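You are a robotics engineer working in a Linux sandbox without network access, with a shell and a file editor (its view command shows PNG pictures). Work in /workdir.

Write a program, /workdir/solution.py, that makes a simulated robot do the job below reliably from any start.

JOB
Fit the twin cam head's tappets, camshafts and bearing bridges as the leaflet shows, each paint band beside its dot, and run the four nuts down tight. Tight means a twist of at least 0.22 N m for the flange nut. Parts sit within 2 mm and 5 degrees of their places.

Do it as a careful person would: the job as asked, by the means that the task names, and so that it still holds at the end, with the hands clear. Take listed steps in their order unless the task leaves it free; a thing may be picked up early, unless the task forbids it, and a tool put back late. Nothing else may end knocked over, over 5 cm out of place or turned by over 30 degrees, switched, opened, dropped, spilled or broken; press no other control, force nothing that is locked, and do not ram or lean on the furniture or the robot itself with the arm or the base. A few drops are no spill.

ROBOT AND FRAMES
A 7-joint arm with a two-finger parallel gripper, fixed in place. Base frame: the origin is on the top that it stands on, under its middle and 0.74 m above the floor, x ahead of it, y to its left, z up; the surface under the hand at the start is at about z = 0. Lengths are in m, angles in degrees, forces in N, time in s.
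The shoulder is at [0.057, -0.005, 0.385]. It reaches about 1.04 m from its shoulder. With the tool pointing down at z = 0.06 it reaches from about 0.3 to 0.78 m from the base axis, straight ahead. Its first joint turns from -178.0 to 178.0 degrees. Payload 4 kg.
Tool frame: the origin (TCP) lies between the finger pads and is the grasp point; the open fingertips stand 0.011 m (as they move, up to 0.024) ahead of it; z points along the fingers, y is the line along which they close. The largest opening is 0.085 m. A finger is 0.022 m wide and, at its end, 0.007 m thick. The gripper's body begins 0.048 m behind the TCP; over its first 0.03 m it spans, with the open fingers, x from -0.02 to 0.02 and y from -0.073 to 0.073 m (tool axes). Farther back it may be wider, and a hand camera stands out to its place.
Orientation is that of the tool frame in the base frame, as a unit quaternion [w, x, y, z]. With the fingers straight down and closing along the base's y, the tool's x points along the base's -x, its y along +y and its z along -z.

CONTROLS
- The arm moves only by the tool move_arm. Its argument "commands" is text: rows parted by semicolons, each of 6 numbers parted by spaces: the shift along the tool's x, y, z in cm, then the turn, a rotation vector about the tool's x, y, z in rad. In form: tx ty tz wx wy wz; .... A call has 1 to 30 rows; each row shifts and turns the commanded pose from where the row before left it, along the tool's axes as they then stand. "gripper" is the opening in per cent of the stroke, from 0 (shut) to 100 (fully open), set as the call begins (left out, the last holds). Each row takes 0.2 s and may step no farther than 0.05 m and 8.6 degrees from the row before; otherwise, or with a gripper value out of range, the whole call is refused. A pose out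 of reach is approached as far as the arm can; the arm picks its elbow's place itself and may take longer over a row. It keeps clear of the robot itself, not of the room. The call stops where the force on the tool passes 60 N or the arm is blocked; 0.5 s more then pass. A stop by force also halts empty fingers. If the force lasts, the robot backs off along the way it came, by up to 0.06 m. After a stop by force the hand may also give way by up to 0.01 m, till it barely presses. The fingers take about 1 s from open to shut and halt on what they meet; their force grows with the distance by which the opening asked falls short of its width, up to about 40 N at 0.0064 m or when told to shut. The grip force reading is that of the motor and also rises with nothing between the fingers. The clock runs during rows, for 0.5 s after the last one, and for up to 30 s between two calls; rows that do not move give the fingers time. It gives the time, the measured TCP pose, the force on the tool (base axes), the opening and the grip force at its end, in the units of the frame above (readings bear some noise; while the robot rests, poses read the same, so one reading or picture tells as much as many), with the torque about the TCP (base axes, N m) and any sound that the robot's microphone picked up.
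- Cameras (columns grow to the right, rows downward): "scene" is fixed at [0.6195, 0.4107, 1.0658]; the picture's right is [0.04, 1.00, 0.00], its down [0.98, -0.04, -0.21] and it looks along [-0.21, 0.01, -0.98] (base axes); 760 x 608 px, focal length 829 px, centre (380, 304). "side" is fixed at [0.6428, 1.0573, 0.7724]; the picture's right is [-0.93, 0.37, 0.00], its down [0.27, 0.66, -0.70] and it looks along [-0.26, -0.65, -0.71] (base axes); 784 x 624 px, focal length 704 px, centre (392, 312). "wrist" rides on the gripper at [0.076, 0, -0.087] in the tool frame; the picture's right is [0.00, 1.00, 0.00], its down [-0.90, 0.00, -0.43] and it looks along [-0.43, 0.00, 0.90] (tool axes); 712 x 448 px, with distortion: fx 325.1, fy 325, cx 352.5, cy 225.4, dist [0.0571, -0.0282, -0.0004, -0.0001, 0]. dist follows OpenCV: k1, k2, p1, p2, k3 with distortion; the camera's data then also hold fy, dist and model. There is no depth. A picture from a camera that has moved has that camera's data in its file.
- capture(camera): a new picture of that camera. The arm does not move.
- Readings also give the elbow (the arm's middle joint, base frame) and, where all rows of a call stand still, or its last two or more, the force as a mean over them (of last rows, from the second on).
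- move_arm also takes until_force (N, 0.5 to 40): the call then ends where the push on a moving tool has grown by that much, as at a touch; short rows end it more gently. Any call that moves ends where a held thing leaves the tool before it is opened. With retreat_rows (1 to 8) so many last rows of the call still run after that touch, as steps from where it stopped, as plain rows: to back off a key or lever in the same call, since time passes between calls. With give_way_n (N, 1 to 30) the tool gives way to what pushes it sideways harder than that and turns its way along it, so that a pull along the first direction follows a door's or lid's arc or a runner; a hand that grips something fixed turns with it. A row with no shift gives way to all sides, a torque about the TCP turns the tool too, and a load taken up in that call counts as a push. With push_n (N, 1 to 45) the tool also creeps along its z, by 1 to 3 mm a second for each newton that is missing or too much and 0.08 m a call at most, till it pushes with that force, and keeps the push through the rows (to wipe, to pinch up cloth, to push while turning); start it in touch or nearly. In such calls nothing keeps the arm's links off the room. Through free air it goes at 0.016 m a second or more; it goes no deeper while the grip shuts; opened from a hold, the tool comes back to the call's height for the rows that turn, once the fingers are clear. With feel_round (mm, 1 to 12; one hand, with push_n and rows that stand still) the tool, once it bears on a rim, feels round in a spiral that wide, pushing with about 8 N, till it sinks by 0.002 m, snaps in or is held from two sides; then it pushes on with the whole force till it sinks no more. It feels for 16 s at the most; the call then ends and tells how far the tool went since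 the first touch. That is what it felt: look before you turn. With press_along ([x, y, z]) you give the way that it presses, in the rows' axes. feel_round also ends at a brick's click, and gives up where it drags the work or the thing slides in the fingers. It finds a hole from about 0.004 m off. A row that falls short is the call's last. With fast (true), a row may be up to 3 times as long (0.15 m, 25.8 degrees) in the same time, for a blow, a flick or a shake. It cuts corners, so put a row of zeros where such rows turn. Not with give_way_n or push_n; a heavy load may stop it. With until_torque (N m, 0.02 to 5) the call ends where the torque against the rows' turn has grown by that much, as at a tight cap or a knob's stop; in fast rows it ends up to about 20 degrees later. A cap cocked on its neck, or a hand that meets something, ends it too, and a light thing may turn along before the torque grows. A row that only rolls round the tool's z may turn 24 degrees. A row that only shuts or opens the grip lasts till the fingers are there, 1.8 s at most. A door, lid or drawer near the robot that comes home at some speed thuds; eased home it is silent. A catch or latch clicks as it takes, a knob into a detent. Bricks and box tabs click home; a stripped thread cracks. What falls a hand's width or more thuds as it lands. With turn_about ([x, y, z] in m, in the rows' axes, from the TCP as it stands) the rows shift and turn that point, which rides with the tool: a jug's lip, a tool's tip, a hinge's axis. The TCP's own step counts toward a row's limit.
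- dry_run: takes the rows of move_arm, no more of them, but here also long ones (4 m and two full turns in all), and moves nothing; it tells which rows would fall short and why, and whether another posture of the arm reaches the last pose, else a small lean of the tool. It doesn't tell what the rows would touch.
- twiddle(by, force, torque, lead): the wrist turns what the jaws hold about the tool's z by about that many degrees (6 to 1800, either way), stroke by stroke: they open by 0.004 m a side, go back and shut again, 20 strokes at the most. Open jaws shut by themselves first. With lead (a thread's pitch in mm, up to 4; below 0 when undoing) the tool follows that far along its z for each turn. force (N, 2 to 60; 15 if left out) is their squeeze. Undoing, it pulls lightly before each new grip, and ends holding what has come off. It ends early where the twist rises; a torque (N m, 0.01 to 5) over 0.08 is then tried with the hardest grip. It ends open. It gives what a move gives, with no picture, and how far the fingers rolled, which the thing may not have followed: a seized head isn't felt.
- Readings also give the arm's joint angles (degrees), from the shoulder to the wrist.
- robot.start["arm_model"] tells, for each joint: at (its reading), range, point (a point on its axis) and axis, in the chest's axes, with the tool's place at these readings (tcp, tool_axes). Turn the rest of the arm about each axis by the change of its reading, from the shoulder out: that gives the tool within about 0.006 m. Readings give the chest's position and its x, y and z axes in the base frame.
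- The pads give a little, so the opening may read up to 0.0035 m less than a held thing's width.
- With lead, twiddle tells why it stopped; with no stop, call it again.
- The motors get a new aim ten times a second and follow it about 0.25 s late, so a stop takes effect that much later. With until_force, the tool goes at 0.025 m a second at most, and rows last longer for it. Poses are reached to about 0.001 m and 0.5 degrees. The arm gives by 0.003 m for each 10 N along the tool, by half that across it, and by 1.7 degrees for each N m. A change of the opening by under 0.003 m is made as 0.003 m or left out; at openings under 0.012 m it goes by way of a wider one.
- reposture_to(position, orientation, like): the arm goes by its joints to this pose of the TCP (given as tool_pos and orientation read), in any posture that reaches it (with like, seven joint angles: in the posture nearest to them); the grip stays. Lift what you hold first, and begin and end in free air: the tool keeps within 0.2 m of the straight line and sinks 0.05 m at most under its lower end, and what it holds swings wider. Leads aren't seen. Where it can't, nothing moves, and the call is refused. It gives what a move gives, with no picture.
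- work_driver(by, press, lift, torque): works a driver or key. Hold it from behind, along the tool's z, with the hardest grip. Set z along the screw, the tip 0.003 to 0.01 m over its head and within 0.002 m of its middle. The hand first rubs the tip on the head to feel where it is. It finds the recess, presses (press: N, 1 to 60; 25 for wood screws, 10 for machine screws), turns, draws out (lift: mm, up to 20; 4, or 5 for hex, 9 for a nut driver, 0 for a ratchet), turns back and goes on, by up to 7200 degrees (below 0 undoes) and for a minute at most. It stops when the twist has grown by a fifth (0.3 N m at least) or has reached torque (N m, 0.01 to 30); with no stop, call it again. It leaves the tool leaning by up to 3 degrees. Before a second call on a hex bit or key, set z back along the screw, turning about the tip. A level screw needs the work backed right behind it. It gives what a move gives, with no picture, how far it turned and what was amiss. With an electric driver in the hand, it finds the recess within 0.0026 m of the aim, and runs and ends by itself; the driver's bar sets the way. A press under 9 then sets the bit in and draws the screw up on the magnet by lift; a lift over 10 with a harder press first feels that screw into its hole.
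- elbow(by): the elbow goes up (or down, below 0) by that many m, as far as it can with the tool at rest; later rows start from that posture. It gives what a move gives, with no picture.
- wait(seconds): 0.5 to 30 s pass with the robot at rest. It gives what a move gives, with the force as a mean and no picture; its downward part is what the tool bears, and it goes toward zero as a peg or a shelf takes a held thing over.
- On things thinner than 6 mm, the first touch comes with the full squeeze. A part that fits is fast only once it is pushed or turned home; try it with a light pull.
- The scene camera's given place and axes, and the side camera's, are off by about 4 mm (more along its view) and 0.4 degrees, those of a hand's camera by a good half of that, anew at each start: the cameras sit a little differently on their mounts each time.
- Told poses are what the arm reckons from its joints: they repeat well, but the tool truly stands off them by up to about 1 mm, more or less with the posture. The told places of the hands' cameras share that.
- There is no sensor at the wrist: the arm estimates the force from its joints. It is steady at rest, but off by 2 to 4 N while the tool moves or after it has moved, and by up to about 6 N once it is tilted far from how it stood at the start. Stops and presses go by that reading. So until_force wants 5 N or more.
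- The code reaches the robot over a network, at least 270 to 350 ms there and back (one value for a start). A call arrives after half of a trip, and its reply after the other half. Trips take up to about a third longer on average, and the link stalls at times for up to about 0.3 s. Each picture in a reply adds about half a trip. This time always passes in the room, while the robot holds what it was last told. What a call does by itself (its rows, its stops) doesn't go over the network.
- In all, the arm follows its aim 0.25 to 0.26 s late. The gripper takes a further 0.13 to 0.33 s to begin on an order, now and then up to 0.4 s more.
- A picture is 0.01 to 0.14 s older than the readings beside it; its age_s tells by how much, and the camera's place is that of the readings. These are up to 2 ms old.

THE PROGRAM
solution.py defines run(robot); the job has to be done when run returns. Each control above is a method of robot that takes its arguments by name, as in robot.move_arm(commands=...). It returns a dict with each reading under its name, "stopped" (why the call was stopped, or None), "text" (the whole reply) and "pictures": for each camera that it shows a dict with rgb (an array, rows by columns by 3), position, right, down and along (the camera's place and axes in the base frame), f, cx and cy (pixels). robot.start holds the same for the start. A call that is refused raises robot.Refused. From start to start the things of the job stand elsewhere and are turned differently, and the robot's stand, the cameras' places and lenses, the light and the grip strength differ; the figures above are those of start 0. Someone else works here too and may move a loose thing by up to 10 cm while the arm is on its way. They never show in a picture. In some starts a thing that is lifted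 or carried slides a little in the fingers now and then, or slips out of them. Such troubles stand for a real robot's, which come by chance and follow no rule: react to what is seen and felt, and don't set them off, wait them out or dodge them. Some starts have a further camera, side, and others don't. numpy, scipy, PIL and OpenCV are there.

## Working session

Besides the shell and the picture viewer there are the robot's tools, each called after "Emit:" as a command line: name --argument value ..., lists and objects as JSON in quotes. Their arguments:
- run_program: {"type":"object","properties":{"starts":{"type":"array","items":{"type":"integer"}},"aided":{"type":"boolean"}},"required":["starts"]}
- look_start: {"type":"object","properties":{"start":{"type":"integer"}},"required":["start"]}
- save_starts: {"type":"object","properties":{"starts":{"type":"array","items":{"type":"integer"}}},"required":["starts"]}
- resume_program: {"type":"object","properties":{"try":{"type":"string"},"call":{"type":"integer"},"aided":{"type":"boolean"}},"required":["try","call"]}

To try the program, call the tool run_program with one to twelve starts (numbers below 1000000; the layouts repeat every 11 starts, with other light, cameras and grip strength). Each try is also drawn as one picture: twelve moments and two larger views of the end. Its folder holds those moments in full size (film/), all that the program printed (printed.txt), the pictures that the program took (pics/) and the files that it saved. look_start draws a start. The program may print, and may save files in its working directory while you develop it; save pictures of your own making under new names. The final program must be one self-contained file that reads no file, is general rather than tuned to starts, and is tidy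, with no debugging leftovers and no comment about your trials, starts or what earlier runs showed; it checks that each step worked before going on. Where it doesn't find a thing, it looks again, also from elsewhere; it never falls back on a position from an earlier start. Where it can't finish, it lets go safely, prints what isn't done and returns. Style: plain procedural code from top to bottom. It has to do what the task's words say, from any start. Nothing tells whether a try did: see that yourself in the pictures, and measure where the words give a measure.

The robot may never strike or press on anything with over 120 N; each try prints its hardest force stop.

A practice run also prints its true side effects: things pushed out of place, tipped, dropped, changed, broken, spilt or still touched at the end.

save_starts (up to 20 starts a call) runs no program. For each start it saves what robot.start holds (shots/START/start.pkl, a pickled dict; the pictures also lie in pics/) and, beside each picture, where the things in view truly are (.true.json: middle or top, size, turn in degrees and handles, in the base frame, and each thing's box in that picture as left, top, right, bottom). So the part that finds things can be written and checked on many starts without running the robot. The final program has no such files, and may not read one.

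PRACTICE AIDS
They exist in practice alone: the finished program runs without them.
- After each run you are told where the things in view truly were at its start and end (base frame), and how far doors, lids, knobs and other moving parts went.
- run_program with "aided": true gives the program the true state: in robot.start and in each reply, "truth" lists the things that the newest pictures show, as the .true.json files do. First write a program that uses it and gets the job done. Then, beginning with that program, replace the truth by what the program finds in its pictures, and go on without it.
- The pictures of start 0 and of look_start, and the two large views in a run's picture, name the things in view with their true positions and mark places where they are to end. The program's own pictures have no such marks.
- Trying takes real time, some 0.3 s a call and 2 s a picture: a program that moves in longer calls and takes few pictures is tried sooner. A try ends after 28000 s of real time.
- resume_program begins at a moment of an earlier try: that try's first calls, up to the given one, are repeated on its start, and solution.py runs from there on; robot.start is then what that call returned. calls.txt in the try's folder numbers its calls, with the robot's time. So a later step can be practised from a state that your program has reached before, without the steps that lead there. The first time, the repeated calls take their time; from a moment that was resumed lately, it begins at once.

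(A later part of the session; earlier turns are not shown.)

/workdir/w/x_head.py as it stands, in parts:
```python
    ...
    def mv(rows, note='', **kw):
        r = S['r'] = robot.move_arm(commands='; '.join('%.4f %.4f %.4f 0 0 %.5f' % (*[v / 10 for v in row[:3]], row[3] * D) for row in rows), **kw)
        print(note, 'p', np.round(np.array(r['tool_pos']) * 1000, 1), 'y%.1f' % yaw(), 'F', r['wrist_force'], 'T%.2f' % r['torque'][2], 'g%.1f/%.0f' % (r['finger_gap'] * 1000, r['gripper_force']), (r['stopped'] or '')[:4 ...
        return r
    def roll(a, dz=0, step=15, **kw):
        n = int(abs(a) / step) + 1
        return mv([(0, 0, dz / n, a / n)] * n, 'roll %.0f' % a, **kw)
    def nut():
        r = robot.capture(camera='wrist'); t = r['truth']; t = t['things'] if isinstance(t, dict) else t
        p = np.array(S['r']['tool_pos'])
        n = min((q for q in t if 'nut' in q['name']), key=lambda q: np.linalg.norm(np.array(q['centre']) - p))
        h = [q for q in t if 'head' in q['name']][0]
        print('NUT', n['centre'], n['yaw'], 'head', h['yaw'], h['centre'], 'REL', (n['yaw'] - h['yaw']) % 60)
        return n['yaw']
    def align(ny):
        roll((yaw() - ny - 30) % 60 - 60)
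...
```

Emit:
resume_program --try "026_start43" --call 429 --aided true

```text
start 43: the program ran to its end; ended at 910 s after 75 calls; force stops 0; side effects: none; picture: runs/030_start43/film.png
truly, at the start (base frame, m): twin cam head middle [0.321, 0.405, 0.058], turned 175.0 degrees; inlet tappet middle [0.719, 0.319, 0.017], turned -177.0 degrees; inlet tappet middle [0.669, 0.316, 0.017], turned -177.0 degrees; inlet tappet middle [0.619, 0.313, 0.017], turned -177.0 degrees; inlet tappet middle [0.57, 0.31, 0.017], turned -177.0 degrees; inlet camshaft middle [0.033, 0.323, 0.032], turned -169.0 degrees; exhaust tappet middle [0.716, 0.374, 0.017], turned -177.0 degrees; exhaust tappet middle [0.666, 0.371, 0.017], turned -177.0 degrees; exhaust tappet middle [0.616, 0.368, 0.017], turned -177.0 degrees; exhaust tappet middle [0.566, 0.365, 0.017], turned -177.0 degrees; exhaust camshaft middle [0.022, 0.378, 0.032], turned -169.0 degrees; bearing bridge middle [0.058, 0.427, 0.014], turned 101.0 degrees; bearing bridge middle [0.052, 0.46, 0.014], turned 101.0 degrees; flange nut middle [0.713, 0.429, 0.015], turned -177.0 degrees; flange nut middle [0.663, 0.426, 0.015], turned -177.0 degrees; flange nut middle [0.613, 0.423, 0.015], turned -177.0 degrees
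truly, at the end (base frame, m): twin cam head middle [0.326, 0.411, 0.058], turned 175.0 degrees; inlet tappet middle [0.248, 0.39, 0.058], turned 29.0 degrees; inlet tappet middle [0.289, 0.386, 0.058], turned -151.0 degrees; inlet tappet middle [0.358, 0.38, 0.058], turned -151.0 degrees; inlet tappet middle [0.399, 0.376, 0.058], turned 0.0 degrees; inlet camshaft middle [0.317, 0.384, 0.086], turned 175.0 degrees; exhaust tappet middle [0.253, 0.446, 0.058], turned 5.0 degrees; exhaust tappet middle [0.294, 0.442, 0.058], turned -123.0 degrees; exhaust tappet middle [0.363, 0.436, 0.058], turned -151.0 degrees; exhaust tappet middle [0.404, 0.432, 0.058], turned 0.0 degrees; exhaust camshaft middle [0.322, 0.44, 0.086], turned 175.0 degrees; bearing bridge middle [0.429, 0.402, 0.095], turned -5.0 degrees; bearing bridge middle [0.224, 0.421, 0.095], turned 175.0 degrees; flange nut middle [0.712, 0.428, 0.015], turned -177.0 degrees; flange nut middle [0.662, 0.425, 0.015], turned -176.0 degrees; flange nut middle [0.424, 0.354, 0.108], turned 162.0 degrees

NUT [0.422, 0.351, 0.108] 164.0 head 175.0 [0.323, 0.407, 0.058] REL 49.0
roll -15 p [422.  350.7 132.2] y-46.2 F [0.6, -2.0, -0.4] T-0.07 g21.1/0 
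--- press
shut p [422.2 350.5 131.7] y-46.2 F [1.1, -2.5, 0.4] T-0.02 g12.7/26 
 p [422.7 351.  129.9] y-46.1 F [-1.0, -2.6, 14.9] T0.02 g12.7/27 
 p [422.8 351.  128.9] y-51.4 F [-1.7, -4.4, 14.8] T0.20 g13.7/26 
 p [423.  350.8 128.7] y-57.5 F [-1.0, -2.6, 11.9] T0.07 g13.9/27 
 p [423.1 350.8 128.6] y-63.8 F [-1.5, -2.6, 12.5] T0.05 g14.4/27 
open p [423.  350.8 128.6] y-63.8 F [-1.0, -1.3, 0.2] T-0.06 g21.6/0 
 p [422.4 350.2 129.6] y-63.8 F [-0.4, -1.3, -0.2] T-0.08 g21.6/0 
level p [422.1 350.3 130.7] y-63.8 F [0.3, -0.6, -0.3] T-0.07 g21.6/0 
level p [422.2 350.4 131.8] y-63.8 F [0.4, -0.8, -1.2] T-0.09 g21.6/0 
NUT [0.422, 0.352, 0.108] 163.0 head 175.0 [0.324, 0.408, 0.058] REL 48.0
roll -17 p [422.4 350.2 132.1] y-47.2 F [0.5, -0.7, 0.4] T0.01 g21.6/0 
shut p [423.  351.2 132.1] y-47.2 F [1.5, 0.5, 0.1] T0.06 g13.2/26 
 p [423.6 351.5 128.6] y-47.1 F [-2.6, -4.1, 27.3] T0.14 g13.2/26 
 p [424.  351.2 128.5] y-53.0 F [-4.2, -4.6, 29.4] T0.20 g13.7/27 
 p [424.1 351.3 128.5] y-58.8 F [-2.6, -3.2, 29.5] T0.13 g13.9/27 
 p [424.2 351.  128.4] y-65.0 F [-3.8, -6.2, 28.3] T0.14 g14.4/27 
open p [424.3 351.  128.5] y-64.9 F [0.4, -1.0, 0.9] T-0.03 g21.6/0 
 p [424.4 351.4 127.6] y-65.3 F [1.5, -0.9, 10.2] T0.07 g22.3/1 
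level p [424.1 351.3 127.8] y-65.3 F [2.7, -0.4, 4.4] T0.02 g22.1/1 
level p [421.7 350.5 128. ] y-65.3 F [0.9, -1.0, 0.4] T0.04 g21.6/0 
NUT [0.423, 0.353, 0.108] 162.0 head 175.0 [0.325, 0.409, 0.058] REL 47.0
roll -17 p [422.  350.5 128. ] y-47.9 F [1.7, -1.4, 0.4] T0.08 g21.6/0 
shut p [424.  352.4 129.4] y-47.8 F [4.1, 0.2, -0.3] T0.10 g12.7/27 
 p [424.6 352.7 128.6] y-47.8 F [-6.6, -5.8, 43.8] T0.08 g13.2/27 
 p [425.  352.3 128.5] y-53.5 F [-6.1, -5.3, 38.6] T0.16 g13.7/27 
 p [425.1 352.2 128.5] y-59.7 F [-6.4, -7.9, 41.4] T0.24 g13.9/27 
 p [425.3 352.  128.4] y-65.8 F [-4.0, -5.1, 37.2] T0.19 g14.4/27 
open p [425.9 352.1 127.9] y-65.9 F [0.6, -0.6, 2.3] T-0.01 g20.8/0 
 p [425.9 352.4 127.3] y-65.9 F [1.7, -0.6, 20.6] T0.00 g21.6/2 
level p [425.2 352.1 127.4] y-66.0 F [2.9, -0.6, 14.2] T-0.06 g21.1/2 
level p [425.1 352.  127.6] y-66.0 F [4.6, 0.9, 7.3] T-0.09 g21.6/2 
NUT [0.424, 0.355, 0.108] 162.0 head 175.0 [0.326, 0.411, 0.058] REL 47.0
roll -18 p [425.3 350.3 128. ] y-48.4 F [3.1, -1.2, 7.7] T-0.03 g21.1/1 
 p [421.6 350.8 153.1] y-48.0 F [1.2, -1.2, -0.2] T-0.10 g20.8/0
```

```bash
cd /workdir && sed -n 12,48p runs/030_start43/printed.txt
```

```text
 p [421.9 350.1 131.8] y130.2 F [0.3, -1.8, 1.0] T0.18 g13.7/27 
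 p [422.  350.  131.8] y127.4 F [1.4, -2.2, 1.6] T0.21 g13.9/26 
open p [422.5 350.5 131.8] y126.8 F [1.5, -2.0, 1.3] T0.00 g21.6/0 
NUT [0.421, 0.35, 0.108] 165.0 head 175.0 [0.323, 0.407, 0.058] REL 50.0
roll -8 p [422.  350.9 132.3] y135.0 F [1.5, -1.6, 0.3] T0.05 g21.6/0 
--- 120 deg/s
shut p [421.7 350.6 132. ] y135.0 F [0.7, -2.3, 1.2] T0.02 g12.7/26 
 p [421.5 350.7 131.9] y111.2 F [-0.4, -2.7, 1.1] T0.10 g14.9/28 
open p [421.9 350.4 131.9] y111.1 F [0.3, -1.8, 1.0] T0.06 g21.6/0 
NUT [0.421, 0.35, 0.108] 165.0 head 175.0 [0.323, 0.407, 0.058] REL 50.0
roll -24 p [422.4 350.7 132. ] y135.1 F [0.7, -0.3, 0.7] T-0.04 g21.6/0 
shut p [422.2 350.1 131.6] y135.0 F [0.0, -0.6, 0.5] T-0.01 g12.7/27 
 p [421.8 350.  131.5] y111.3 F [0.4, -1.2, 0.8] T-0.08 g14.9/27 
open p [422.6 350.9 131.7] y110.9 F [-0.1, -0.7, 0.5] T-0.07 g21.6/0 
NUT [0.421, 0.35, 0.108] 165.0 head 175.0 [0.323, 0.407, 0.058] REL 50.0
roll -24 p [422.8 350.8 132. ] y135.5 F [-0.9, -2.1, -0.1] T0.03 g21.6/0 
--- fast
shut p [422.3 350.3 131.9] y135.2 F [-1.1, -1.9, -0.2] T-0.05 g12.7/27 
 p [421.6 350.9 132.1] y60.3 F [-2.1, -0.5, 0.9] T0.07 g14.4/27 
open p [422.1 350.7 132. ] y60.3 F [-0.3, -1.4, 0.3] T-0.10 g21.1/0 
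NUT [0.421, 0.35, 0.108] 164.0 head 175.0 [0.323, 0.407, 0.058] REL 49.0
roll -14 p [422.6 350.1 131.8] y73.7 F [-0.2, -1.3, 0.3] T-0.07 g21.1/0 
shut p [421.6 351.  131.7] y74.0 F [-0.8, -1.1, 2.1] T-0.05 g12.7/26 
 p [422.1 350.6 132.2] y-1.1 F [-1.3, -1.2, 0.4] T-0.06 g14.4/26 
open p [422.2 350.6 132.2] y-1.0 F [-0.5, -1.7, 0.1] T-0.10 g21.1/0 
NUT [0.421, 0.35, 0.108] 164.0 head 175.0 [0.323, 0.407, 0.058] REL 49.0
roll -15 p [422.  350.5 131.2] y13.9 F [0.1, -1.8, 1.6] T-0.04 g21.1/0 
shut p [421.8 350.9 131.4] y13.9 F [0.1, -1.3, 1.5] T0.01 g12.7/27 
 p [421.7 350.6 132.4] y-61.1 F [-2.1, -3.5, 0.8] T0.08 g14.4/27 
open p [421.7 350.6 131. ] y-61.0 F [1.3, -0.5, 1.0] T0.01 g21.1/0 
NUT [0.422, 0.351, 0.108] 164.0 head 175.0 [0.323, 0.407, 0.058] REL 49.0
roll -15 p [422.  350.7 132.2] y-46.2 F [0.6, -2.0, -0.4] T-0.07 g21.1/0 
--- press
shut p [422.2 350.5 131.7] y-46.2 F [1.1, -2.5, 0.4] T-0.02 g12.7/26 
 p [422.7 351.  129.9] y-46.1 F [-1.0, -2.6, 14.9] T0.02 g12.7/27 
 p [422.8 351.  128.9] y-51.4 F [-1.7, -4.4, 14.8] T0.20 g13.7/26 
 p [423.  350.8 128.7] y-57.5 F [-1.0, -2.6, 11.9] T0.07 g13.9/27 
```

```bash
cd /workdir && cat w/x_head.py > solution.py; cat >> solution.py <<'EOF'
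    def level(z=0.1313):
        for _ in range(2): mv([(0, 0, (S['r']['tool_pos'][2] - z) * 1000, 0)], 'level')
    mv([Z]); nut(); mv([(-2, 1.8, 4.6, -0.8)]); shut(); roll(24)
    for k in range(9):
        r = mv([Z, (0, 0, 0, 3)])
        if r['finger_gap'] > 0.0138: break
    wide(); align(nut())
    for depth in (10, 13, 15):
        print('--- press', depth)
        shut(); mv([(0, 0, depth / 4, 0)] * 4 + [Z] * 2)
        for k in range(5): mv([Z, (0, 0, 0, 2.5)])
        mv([(0, 0, -(depth - 2) / 4, 0)] * 4)
        wide(); mv([(0, 0, -2, 0)]); align(nut())
    mv([(0, 0, -30, 0)])
EOF
```

```text
(no output)
```

Emit:
resume_program --try "026_start43" --call 429 --aided true

```text
start 43: the program ran to its end; ended at 882 s after 53 calls; force stops 0; side effects: none; picture: runs/031_start43/film.png
truly, at the start (base frame, m): twin cam head middle [0.321, 0.405, 0.058], turned 175.0 degrees; inlet tappet middle [0.719, 0.319, 0.017], turned -177.0 degrees; inlet tappet middle [0.669, 0.316, 0.017], turned -177.0 degrees; inlet tappet middle [0.619, 0.313, 0.017], turned -177.0 degrees; inlet tappet middle [0.57, 0.31, 0.017], turned -177.0 degrees; inlet camshaft middle [0.033, 0.323, 0.032], turned -169.0 degrees; exhaust tappet middle [0.716, 0.374, 0.017], turned -177.0 degrees; exhaust tappet middle [0.666, 0.371, 0.017], turned -177.0 degrees; exhaust tappet middle [0.616, 0.368, 0.017], turned -177.0 degrees; exhaust tappet middle [0.566, 0.365, 0.017], turned -177.0 degrees; exhaust camshaft middle [0.022, 0.378, 0.032], turned -169.0 degrees; bearing bridge middle [0.058, 0.427, 0.014], turned 101.0 degrees; bearing bridge middle [0.052, 0.46, 0.014], turned 101.0 degrees; flange nut middle [0.713, 0.429, 0.015], turned -177.0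 degrees; flange nut middle [0.663, 0.426, 0.015], turned -177.0 degrees; flange nut middle [0.613, 0.423, 0.015], turned -177.0 degrees
truly, at the end (base frame, m): twin cam head middle [0.325, 0.41, 0.058], turned 175.0 degrees; inlet tappet middle [0.248, 0.389, 0.058], turned 29.0 degrees; inlet tappet middle [0.289, 0.385, 0.058], turned -151.0 degrees; inlet tappet middle [0.357, 0.379, 0.058], turned -151.0 degrees; inlet tappet middle [0.398, 0.376, 0.058], turned 0.0 degrees; inlet camshaft middle [0.316, 0.383, 0.086], turned 175.0 degrees; exhaust tappet middle [0.253, 0.445, 0.058], turned 6.0 degrees; exhaust tappet middle [0.294, 0.441, 0.058], turned -123.0 degrees; exhaust tappet middle [0.362, 0.435, 0.058], turned -151.0 degrees; exhaust tappet middle [0.403, 0.431, 0.058], turned 0.0 degrees; exhaust camshaft middle [0.321, 0.439, 0.086], turned 175.0 degrees; bearing bridge middle [0.428, 0.401, 0.095], turned -5.0 degrees; bearing bridge middle [0.223, 0.42, 0.095], turned 175.0 degrees; flange nut middle [0.712, 0.428, 0.015], turned -177.0 degrees; flange nut middle [0.662, 0.425, 0.015], turned -176.0 degrees; flange nut middle [0.424, 0.354, 0.108], turned 162.0 degrees
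 F [0.4, -2.1, 1.2] T0.09 g12.7/27 
 p [422.3 351.7 129.3] y135.2 F [-2.2, -4.2, 13.5] T0.11 g12.7/27 
 p [422.5 351.8 129. ] y132.8 F [-3.2, -4.1, 15.3] T0.18 g13.2/27 
 p [422.7 351.9 128.9] y130.7 F [-0.7, -3.0, 13.3] T0.20 g13.7/26 
 p [422.8 352.  128.9] y128.0 F [-0.6, -1.9, 11.7] T0.19 g13.7/26 
 p [422.9 351.8 129. ] y125.5 F [1.1, -2.0, 12.9] T0.16 g13.9/26 
 p [423.  351.7 128.9] y122.9 F [-1.1, -3.7, 13.6] T0.21 g13.9/26 
 p [423.  351.7 129. ] y122.8 F [3.8, 1.9, 1.4] T0.13 g13.9/26 
open p [421.5 350.5 130.1] y122.8 F [1.9, 0.0, 1.5] T-0.01 g21.1/0 
 p [421.9 350.5 132. ] y122.8 F [1.6, -0.7, 0.2] T-0.04 g21.1/0 
NUT [0.423, 0.352, 0.108] 164.0 head 175.0 [0.324, 0.408, 0.058] REL 49.0
roll -11 p [422.2 350.  132. ] y134.1 F [0.6, -1.2, 0.5] T-0.08 g21.1/0 
--- press 13
shut p [423.6 351.8 132. ] y133.9 F [3.2, 0.0, 0.0] T-0.05 g12.7/27 
 p [423.6 351.8 128.9] y134.0 F [0.0, -3.6, 20.3] T0.07 g12.7/27 
 p [423.6 351.7 128.9] y131.9 F [-1.0, -2.9, 17.1] T0.11 g13.2/27 
 p [423.7 351.9 128.8] y129.3 F [-0.9, -2.7, 17.0] T0.12 g13.7/27 
 p [423.7 352.  128.8] y126.6 F [-0.2, -3.3, 18.6] T0.13 g13.7/26 
 p [423.7 352.1 128.8] y124.5 F [-1.1, -2.4, 16.3] T0.16 g13.9/27 
 p [423.9 352.1 128.7] y121.7 F [-1.7, -3.5, 18.7] T0.10 g13.9/27 
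 p [423.8 352.1 128.8] y121.4 F [4.1, 1.6, 0.1] T0.04 g13.9/27 
open p [423.8 352.  128.7] y121.6 F [0.9, -1.5, 0.5] T-0.06 g21.1/0 
 p [422.1 350.4 132.3] y121.1 F [1.7, -0.3, 0.5] T-0.10 g21.1/0 
NUT [0.423, 0.353, 0.108] 163.0 head 175.0 [0.325, 0.409, 0.058] REL 48.0
roll -12 p [421.8 350.9 132.4] y133.2 F [1.4, -0.7, 0.1] T0.02 g21.1/0 
--- press 15
shut p [423.9 352.3 132.4] y133.1 F [3.9, 0.9, -0.6] T0.04 g12.7/26 
 p [424.1 352.4 129. ] y133.2 F [-1.6, -4.1, 21.6] T0.01 g12.7/27 
 p [424.2 352.4 129. ] y131.2 F [-1.7, -1.8, 20.7] T0.18 g13.2/26 
 p [424.4 352.3 128.9] y128.7 F [-2.2, -5.2, 23.4] T0.12 g13.7/27 
 p [424.5 352.4 128.8] y126.3 F [-1.5, -3.4, 26.3] T0.14 g13.7/27 
 p [424.6 352.5 128.8] y123.9 F [-1.6, -3.0, 20.6] T0.14 g13.9/27 
 p [424.6 352.8 128.8] y121.2 F [0.3, -2.6, 20.1] T0.04 g13.9/27 
 p [424.6 352.8 128.9] y121.1 F [4.7, 3.7, 0.6] T0.12 g13.9/27 
open p [424.6 352.8 128.9] y121.2 F [0.7, -0.6, 0.6] T0.01 g21.1/0 
 p [422.  350.6 131.5] y120.7 F [2.1, -0.9, 0.4] T-0.04 g21.1/0 
NUT [0.424, 0.354, 0.108] 162.0 head 175.0 [0.325, 0.41, 0.058] REL 47.0
roll -11 p [422.2 350.8 131.7] y132.2 F [0.7, -2.0, 0.4] T-0.10 g21.1/0 
 p [422.2 350.9 162.5] y132.0 F [0.1, -1.0, -1.1] T-0.07 g21.1/0
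```

```bash
cd /workdir && ls && wc -l src/*.py && cat src/p1.py
```

```text
dev
pics
runs
shots
solution.py
src
start0
w
  466 src/p1.py
  686 src/p2.py
  832 src/p3.py
 1984 total
"""Fit the twin cam head's tappets, camshafts, bearing bridges and nuts.

Lengths are in metres and angles in radians. A pose is a pair (position, 3 x 3 axes).
"""
from collections import namedtuple
from itertools import islice, product
from types import SimpleNamespace

import cv2
import numpy as np
from scipy.ndimage import gaussian_filter1d, minimum_filter
from scipy.spatial.transform import Rotation

DEG = np.pi / 180
UP = np.array([0.0, 0.0, 1.0])
EYE = np.eye(3)
ORIGIN = np.zeros(3), EYE

# The arm and the hand.
SHOULDER = np.array([0.06, 0.0, 0.385])
WRIST_TO_TCP = 0.3095
WRIST_REACH = (0.255, 0.722)
CAMERA = np.array([0.0756, 0.0, -0.0859])
STROKE = 0.0852
ROLL = 170 * DEG
RELEASE = 0.0045
TRAVEL = 0.17
TALLEST = 0.13

# The head, in its own frame: the blue dot lies towards +y and the sprockets go towards +x.
FACE = 0.062
BORES = (-0.075, -0.0342, 0.0342, 0.075)
CAM_LINE = 0.028
SADDLE = 0.086
PEDESTAL = 0.1025
STUD_LINE = 0.0473
STUD_TOP = 0.115
TAPPET_TOP = 0.070
BRIDGE_TOP = 0.104
NUT_HEIGHT = 0.008
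NUT_TOP = BRIDGE_TOP + NUT_HEIGHT
LEAD_IN = 0.003
PITCH = 0.00125
TIGHT = 0.22

# The parts. The origin is the middle of the top face, or of a camshaft's paint band, and x runs
# along a part, so that the jaws close along y. rest: the origin's height on a tray; bite: how far
# the fingertips reach below the origin; play: what the jaws open beyond the width; entry: how far
# the part slides in to its place; short: how much of that it does by its own weight, since the
# fingers are in the way; slack: how much sooner yet it may be let go.
Part = namedtuple('Part', 'shape tray width height rest bite play entry short slack')
PARTS = {
    'inlet tappet': Part('tappet', 'blue', 0.028, 0.024, 0.029, 0.017, 0.009, 0.016, 0.010, 0.002),
    'exhaust tappet': Part('tappet', 'blue', 0.024, 0.024, 0.029, 0.017, 0.009, 0.016, 0.010, 0.002),
    'inlet camshaft': Part('camshaft', 'green', 0.020, 0.0, 0.032, 0.020, 0.008, 0.014, 0.0, 0.0025),
    'exhaust camshaft': Part('camshaft', 'green', 0.020, 0.0, 0.032, 0.020, 0.008, 0.014, 0.0, 0.0025),
    'bridge': Part('bridge', 'green', 0.016, 0.018, 0.023, 0.015, 0.006, 0.029, 0.007, 0.003),
    'nut': Part('nut', 'blue', 0.013, NUT_HEIGHT, 0.019, 0.0052, 0.008, 0.003, 0.0, 0.0018),
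}
FLANGE = 0.0174
TRAY_FLOOR = 0.005
TRAY_RIM = 0.013
CELL = 0.005

# Where on a pad a part may be held: how far along the tool's x from its middle, and from its tip.
PAD_SPOTS = [(along / 1000, depth / 1000) for along in (0, -2.5, 2.5, -5, 5) for depth in (2.2, 3.5, 6, 10, 15)]

arm = SimpleNamespace()
world = SimpleNamespace()


# ---------------------------------------------------------------- geometry

def vec(*values):
    return np.array(values, float)


def norm(v):
    return np.linalg.norm(v, axis=-1)


def unit(v):
    return v / np.maximum(norm(v), 1e-12)[..., None]


def wrap(angle, period=2 * np.pi):
    return (angle + period / 2) % period - period / 2


def turned(rotation_vector):
    return Rotation.from_rotvec(rotation_vector).as_matrix()


def turn_of(axes):
    return Rotation.from_matrix(axes).as_rotvec()


def spin(yaw):
    return turned(UP * yaw)


def heading(direction):
    return np.arctan2(direction[1], direction[0])


def tilt_of(axes):
    return np.arccos(np.clip(axes[2, 2], -1, 1))


def around(centre, radius, count=16):
    angles = np.arange(count) * 2 * np.pi / count
    return centre + radius * np.c_[np.cos(angles), np.sin(angles), 0 * angles]


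def grid_of(halves, steps):
    ranges = [np.arange(-int(half / step), int(half / step) + 1) * step for half, step in zip(halves, steps)]
    return np.stack(np.meshgrid(*ranges), -1).reshape(-1, 3)


def compose(a, b):
    return a[0] + a[1] @ b[0], a[1] @ b[1]


def inverse(pose):
    return -pose[1].T @ pose[0], pose[1].T


def raised(pose, by):
    return pose[0] + UP * by, pose[1]


def spun(pose, yaw):
    return pose[0], pose[1] @ spin(yaw)


def rolled(pose, angle):
    return pose[0], pose[1] @ turned([angle, 0, 0])


def backed(tool, by):
    """The tool drawn upwards in the plane of its pads, so that they do not rub on what is between them."""
    across = tool[1][:, 1]
    return tool[0] + by * unit(UP - across[2] * across), tool[1]


def at_height(pose, z):
    return raised(pose, z - pose[0][2])


def attitude(yaw, lean=(0.0, 0.0)):
    """Tool axes with the camera's side towards yaw and the fingers down, swung that way and to its left by lean."""
    return spin(yaw) @ turned([lean[1], -lean[0], 0.0]) @ np.diag([1.0, -1.0, -1.0])


def yaw_and_lean(axes):
    lean = unit(axes[:2, 2]) * tilt_of(-axes)
    yaw = heading(turned([-lean[1], lean[0], 0.0]) @ axes[:, 0])
    return yaw, lean @ spin(yaw)[:2, :2]


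def wrist_of(pose):
    return pose[0] - WRIST_TO_TCP * pose[1][:, 2] - SHOULDER


def in_reach(pose):
    return WRIST_REACH[0] < norm(wrist_of(pose)) < WRIST_REACH[1]


def drawn_in(pose):
    """The pose shifted towards the base as far as it takes to bring it within reach."""
    wrist = wrist_of(pose)
    excess = norm(wrist[:2]) - np.sqrt((WRIST_REACH[1] + 0.008) ** 2 - wrist[2] ** 2)
    return pose[0] - max(excess, 0) * unit(wrist * [1, 1, 0]), pose[1]


def alike(pose, other, distance, angle):
    return norm(pose[0] - other[0]) < distance and np.trace(pose[1].T @ other[1]) > 1 + 2 * np.cos(angle)


def roll_of(pose):
    """The tool's yaw counted from the arm's own plane."""
    return wrap(yaw_and_lean(pose[1])[0] - heading(wrist_of(pose)))


def tip_length(gap):
    """How far the fingertips stand ahead of the TCP at this opening."""
    return np.sqrt(0.0571 ** 2 - (gap / 2 - 0.0049) ** 2) - 0.0331


def box(pose, x, y, z):
    """A box with these ranges in the frame of pose, as its own pose and its half sizes."""
    low, high = np.array([x, y, z], float).T
    return compose(pose, ((low + high) / 2, EYE)), np.abs(high - low) / 2


def corners_of(boxes):
    signs = np.stack(np.meshgrid(*[[-1, 1]] * 3), -1).reshape(-1, 3)
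    return np.vstack([centre + (signs * half) @ axes.T for (centre, axes), half in boxes])


def finger_boxes(tool, gap):
    tip, inner = tip_length(gap), gap / 2
    boxes = []
    for side in (-1, 1):
        for half, y, z in ((0.011, (inner, inner + 0.007), (tip - 0.038, tip)),
                           (0.009, (inner + 0.006, inner + 0.0135), (tip - 0.04, tip - 0.006)),
                           (0.014, (inner + 0.002, inner + 0.018), (tip - 0.05, tip - 0.036)),
                           (0.018, (inner + 0.004, inner + 0.033), (tip - 0.062, tip - 0.043)),
                           (0.019, (inner / 2, inner / 2 + 0.052), (-0.06, tip - 0.06))):
            boxes.append(box(tool, (-half, half), side * vec(*y), z))
    return boxes


def gripper_boxes(tool, gap):
    return finger_boxes(tool, gap) + [box(tool, (-0.02, 0.02), (-0.072, 0.072), (-0.1, -0.05))]


def hand_boxes(tool, gap):
    return gripper_boxes(tool, gap) + [
        box(tool, (-0.056, 0.1), (-0.02, 0.02), (-0.17, -0.082)),
        box(tool, (-0.038, 0.038), (-0.038, 0.038), (-0.3, -0.096))]


def part_boxes(kind, pose):
    shape, half = PARTS[kind].shape, PARTS[kind].width / 2
    if shape == 'tappet':
        return [box(spun(pose, yaw * DEG), (-0.87 * half, 0.87 * half), (-0.5 * half, 0.5 * half), (-0.024, 0))
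                for yaw in (0, 60, 120)]
    if shape == 'nut':
        return [box(pose, (-0.008, 0.008), (-0.008, 0.008), (-NUT_HEIGHT, 0))]
    if shape == 'bridge':
        return [box(pose, (-0.056, 0.056), (-half, half), (-0.018, 0))]
    lobes = [box(pose, (x - 0.006, x + 0.006), np.sign(x) * vec(-0.015, 0.022), (-0.015, 0.015)) for x in BORES]
    return lobes + [box(pose, (-0.112, 0.121), (-half, half), (-half, half)),
                    box(pose, (0.121, 0.128), (-0.023, 0.023), (-0.012, 0.012)),
                    box(pose, (0.121, 0.128), (-0.012, 0.012), (-0.0235, 0.0235))]


def hull_of(kind, pose):
    """A part's outermost points."""
    part = PARTS[kind]
    if part.shape == 'tappet':
        rings = [(0, part.width / 2, 24), (-part.height, part.width / 2, 24)]
    elif part.shape == 'nut':
        rings = [(0, 0.007, 24), (-0.0068, FLANGE / 2, 24), (-part.height, FLANGE / 2, 24)]
    else:
        return corners_of(part_boxes(kind, pose))
    return pose[0] + np.vstack([around(z * UP, radius, count) for z, radius, count in rings]) @ pose[1].T


def lowest_of(kind, pose):
    return hull_of(kind, pose)[:, 2].min()


def middle_of(kind, pose):
    return pose[0] - PARTS[kind].height / 2 * pose[1][:, 2]


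def deck_boxes(head):
    """What stands on the head's face: pedestals, studs and the parts fitted so far."""
    boxes = []
    for x in (-PEDESTAL, PEDESTAL):
        boxes.append(box(head, (x - 0.008, x + 0.008), (-0.056, 0.056), (FACE, SADDLE)))
        boxes += [box(head, (x - 0.004, x + 0.004), (y - 0.004, y + 0.004), (SADDLE, STUD_TOP))
                  for y in (-STUD_LINE, STUD_LINE)]
    for kind, place in world.fitted:
        boxes += part_boxes(kind, compose(head, place))
    return boxes


def held_boxes(tool):
    return part_boxes(world.kind, compose(tool, world.held)) if world.held else []


def head_boxes():
    return deck_boxes(world.head) + [box(world.head, (-0.12, 0.12), (-0.065, 0.065), (0, FACE))]


def level_at(point):
    """The height of what a small thing at this point lies on: the head, a tray or the table."""
    for (centre, axes), half in head_boxes()[-1:] + world.pans:
        if (np.abs((point - centre) @ axes)[:2] < half[:2] - 0.003).all():
            return centre[2] + half[2]
    return 0.0


def surface_points(boxes):
    points = [np.zeros((0, 3))]
    for (centre, axes), half in boxes:
        grid = np.stack(np.meshgrid(*[np.linspace(-1, 1, 2 + int(h / 0.003)) for h in half]), -1).reshape(-1, 3)
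        points.append(centre + (grid[np.abs(grid).max(1) == 1] * half) @ axes.T)
    return np.vstack(points)


def clearance(tool, gap, points):
    """The least distance between the hand and the points."""
    local = (points - tool[0]) @ tool[1]
    local = local[(np.abs(local - vec(0.02, 0, -0.13)) < vec(0.11, 0.12, 0.18)).all(1)]
    if not len(local):
        return 0.02
    return min(norm(np.maximum(np.abs(local - centre) - half, 0)).min() for (centre, _), half in hand_boxes(ORIGIN, gap))


# ---------------------------------------------------------------- moving

def take_reading(reply):
    w, x, y, z = reply['orientation']
    arm.pose = vec(*reply['tool_pos']) - arm.bias, Rotation.from_quat([x, y, z, w]).as_matrix()
    arm.gap = reply['finger_gap']
    arm.force = vec(*reply['wrist_force'])
    arm.twist = reply['torque'][2]
    arm.last_joint = reply['joint angles'][6] * DEG
    arm.elbow = vec(*reply['elbow'])
    arm.stopped = reply['stopped']
    return reply


def reset_aim():
    """Rows start from the commanded pose, which is not told: begin estimating it anew."""
    arm.aim = arm.pose
    arm.doubt = np.diag([0.0015] * 3 + [0.3 * DEG] * 3) ** 2


def refine_aim():
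    """One Kalman step of the commanded pose from the pose at which the tool stands in free air."""
    miss = np.r_[arm.pose[0] - arm.aim[0], turn_of(arm.pose[1] @ arm.aim[1].T)]
    if norm(miss[:3]) > 0.006 or norm(miss[3:]) > 2 * DEG:
        reset_aim()
        return
    noise = np.diag([0.0003] * 3 + [0.15 * DEG] * 3) ** 2
    gain = arm.doubt @ np.linalg.inv(arm.doubt + noise)
    step = gain @ miss
    arm.aim = arm.aim[0] + step[:3], turned(step[3:]) @ arm.aim[1]
    arm.doubt = arm.doubt - gain @ arm.doubt + np.diag([0.00018] * 3 + [0.02 * DEG] * 3) ** 2


def wrist_roll():
    """The roll of the commanded pose; the last joint tells which way round the wrist is wound."""
    return arm.last_joint + wrap(roll_of(arm.aim) - arm.last_joint)


def path_through(goals, step, turn):
    """Poses from the commanded pose through the goals; the wrist turns the way its joint allows."""
    here, roll, poses = arm.aim, wrist_roll(), []
    for goal in goals:
        (yaw, lean), (_, new_lean) = yaw_and_lean(here[1]), yaw_and_lean(goal[1])
        new_roll = roll + wrap(roll_of(goal) - roll)
        if abs(new_roll) > 185 * DEG and abs(new_roll) > abs(roll) + 5 * DEG:
            new_roll = wrap(new_roll)
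        sweep = new_roll - roll + wrap(heading(wrist_of(goal)) - heading(wrist_of(here)))
        count = int(max(norm(goal[0] - here[0]) / step, np.hypot(sweep, norm(new_lean - lean)) / turn)) + 1
        shares = list(np.arange(1, count + 1) / count)
        if 0.012 < norm(goal[0] - here[0]) / count < 0.05:
            shares.insert(-1, 1 - 0.2 / count)
        poses += [drawn_in((here[0] + s * (goal[0] - here[0]), attitude(yaw + s * sweep, lean + s * (new_lean - lean))))
                  for s in shares]
        here, roll = goal, new_roll
    return poses


def rows_of(poses):
    rows = []
    for a, b in zip([arm.aim] + poses, poses):
        shift, axes = compose(inverse(a), b)
        rows.append(' '.join('%.6f' % v for v in np.r_[100 * shift, turn_of(axes)]))
    return '; '.join(rows)


def feasible(*goals):
    rows = rows_of(path_through(goals, 0.5, 70 * DEG))
    return 'would fall short' not in arm.robot.dry_run(commands=rows)['text']


def follow(poses, gap=None, **options):
    """Run the rows through these poses. Returns why the arm stopped early, or None."""
    if gap is not None:
        options['gripper'] = float(np.clip(100 * gap / STROKE, 0, 100))
    for first in range(0, len(poses), 30):
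        start, batch = arm.aim, poses[first:first + 30]
        reply = take_reading(arm.robot.move_arm(commands=rows_of(batch), **options))
        options.pop('gripper', None)
        arm.aim = batch[-1]
        way = arm.aim[0] - start[0]
        drift = np.eye(6)
        drift[:3, 3:] = np.cross(way, EYE)
        arm.doubt = drift @ arm.doubt @ drift.T
        if 'until_force' in options and reply['stopped'] and 'as was asked' in reply['stopped']:
            line = unit(way)
            arm.aim = start[0] + line * ((arm.pose[0] - start[0]) @ line), arm.aim[1]
            arm.doubt[:3, :3] += np.outer(line, line) * 0.0015 ** 2 + EYE * 0.0003 ** 2
            return reply['stopped']
        if reply['stopped'] or 'out of reach' in reply['text']:
            reset_aim()
            return reply['stopped'] or 'out of reach'
        if 'push_n' in options or norm(arm.pose[0] - arm.aim[0]) > 0.012:
            reset_aim()
    return None


def move(*goals, step=0.04, **options):
    return follow(path_through(goals, step, 8 * DEG), **options)


def lower_to(goal, force=7):
    """Go to the goal slowly, up to the first touch. Returns the height that is left."""
    move(goal, step=0.004, until_force=force)
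    return arm.pose[0][2] - goal[0][2]


def hover_over(goal):
    """Sink to a little above the goal, unless something is in the way, and see how far the aim has drifted."""
    if lower_to(raised(goal, 0.02), 14) < 0.005:
        refine_aim()


def feel_in():
    """Rub what is held round on the rim that it bears on, till it sinks in."""
    follow([arm.aim] * 2, push_n=10, feel_round=3, press_along=list(-arm.aim[1][2]))


def set_jaws(gap):
    follow([arm.aim], gap=gap)


def roll_by(angle, lift, **options):
    """Shift up or down by lift, then turn about the tool's own axis, anticlockwise from above."""
    start, count = raised(arm.aim, lift), int(abs(angle) / (15 * DEG)) + 1
    return follow([spun(start, -angle * k / count) for k in range(count + 1)], **options)


def safe_height(axes):
    """The height from which the hand, turned this way, and what it holds are clear of everything on the table."""
    hanging = -lowest_of(world.kind, compose((0 * UP, axes), world.held)) if world.held else 0.0
    return max(TRAVEL, TALLEST + hanging) + 0.04 * (tilt_of(-axes) > 32 * DEG)


def aloft(pose):
    return at_height(pose, max(pose[0][2], safe_height(pose[1])))


def open_wide():
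    """Rise clear of everything and open the jaws, so that they hide little."""
    if arm.gap < STROKE - 0.002:
        move(aloft(arm.aim))
        set_jaws(STROKE)


def lift_elbow():
    """Bring the elbow back up if it has swung far out to one side."""
    line = unit(wrist_of(arm.pose))
    side = unit(np.cross(UP, line))
    elbow = arm.elbow - SHOULDER
    if np.arctan2(abs(elbow @ side), elbow @ np.cross(line, side)) > 55 * DEG:
        take_reading(arm.robot.elbow(by=0.3))
        reset_aim()


def travel(goal):
    """Straight up and across above everything, to the goal. Tells whether the hand got there."""
    height = max(safe_height(arm.aim[1]), safe_height(goal[1]))
    rise = [at_height(arm.aim, height)] if arm.aim[0][2] < height - 0.005 else []
    if move(*rise, goal) or norm(arm.pose[0] - goal[0]) > 0.01:
        return False
    if not world.held:
        lift_elbow()
    return True
```

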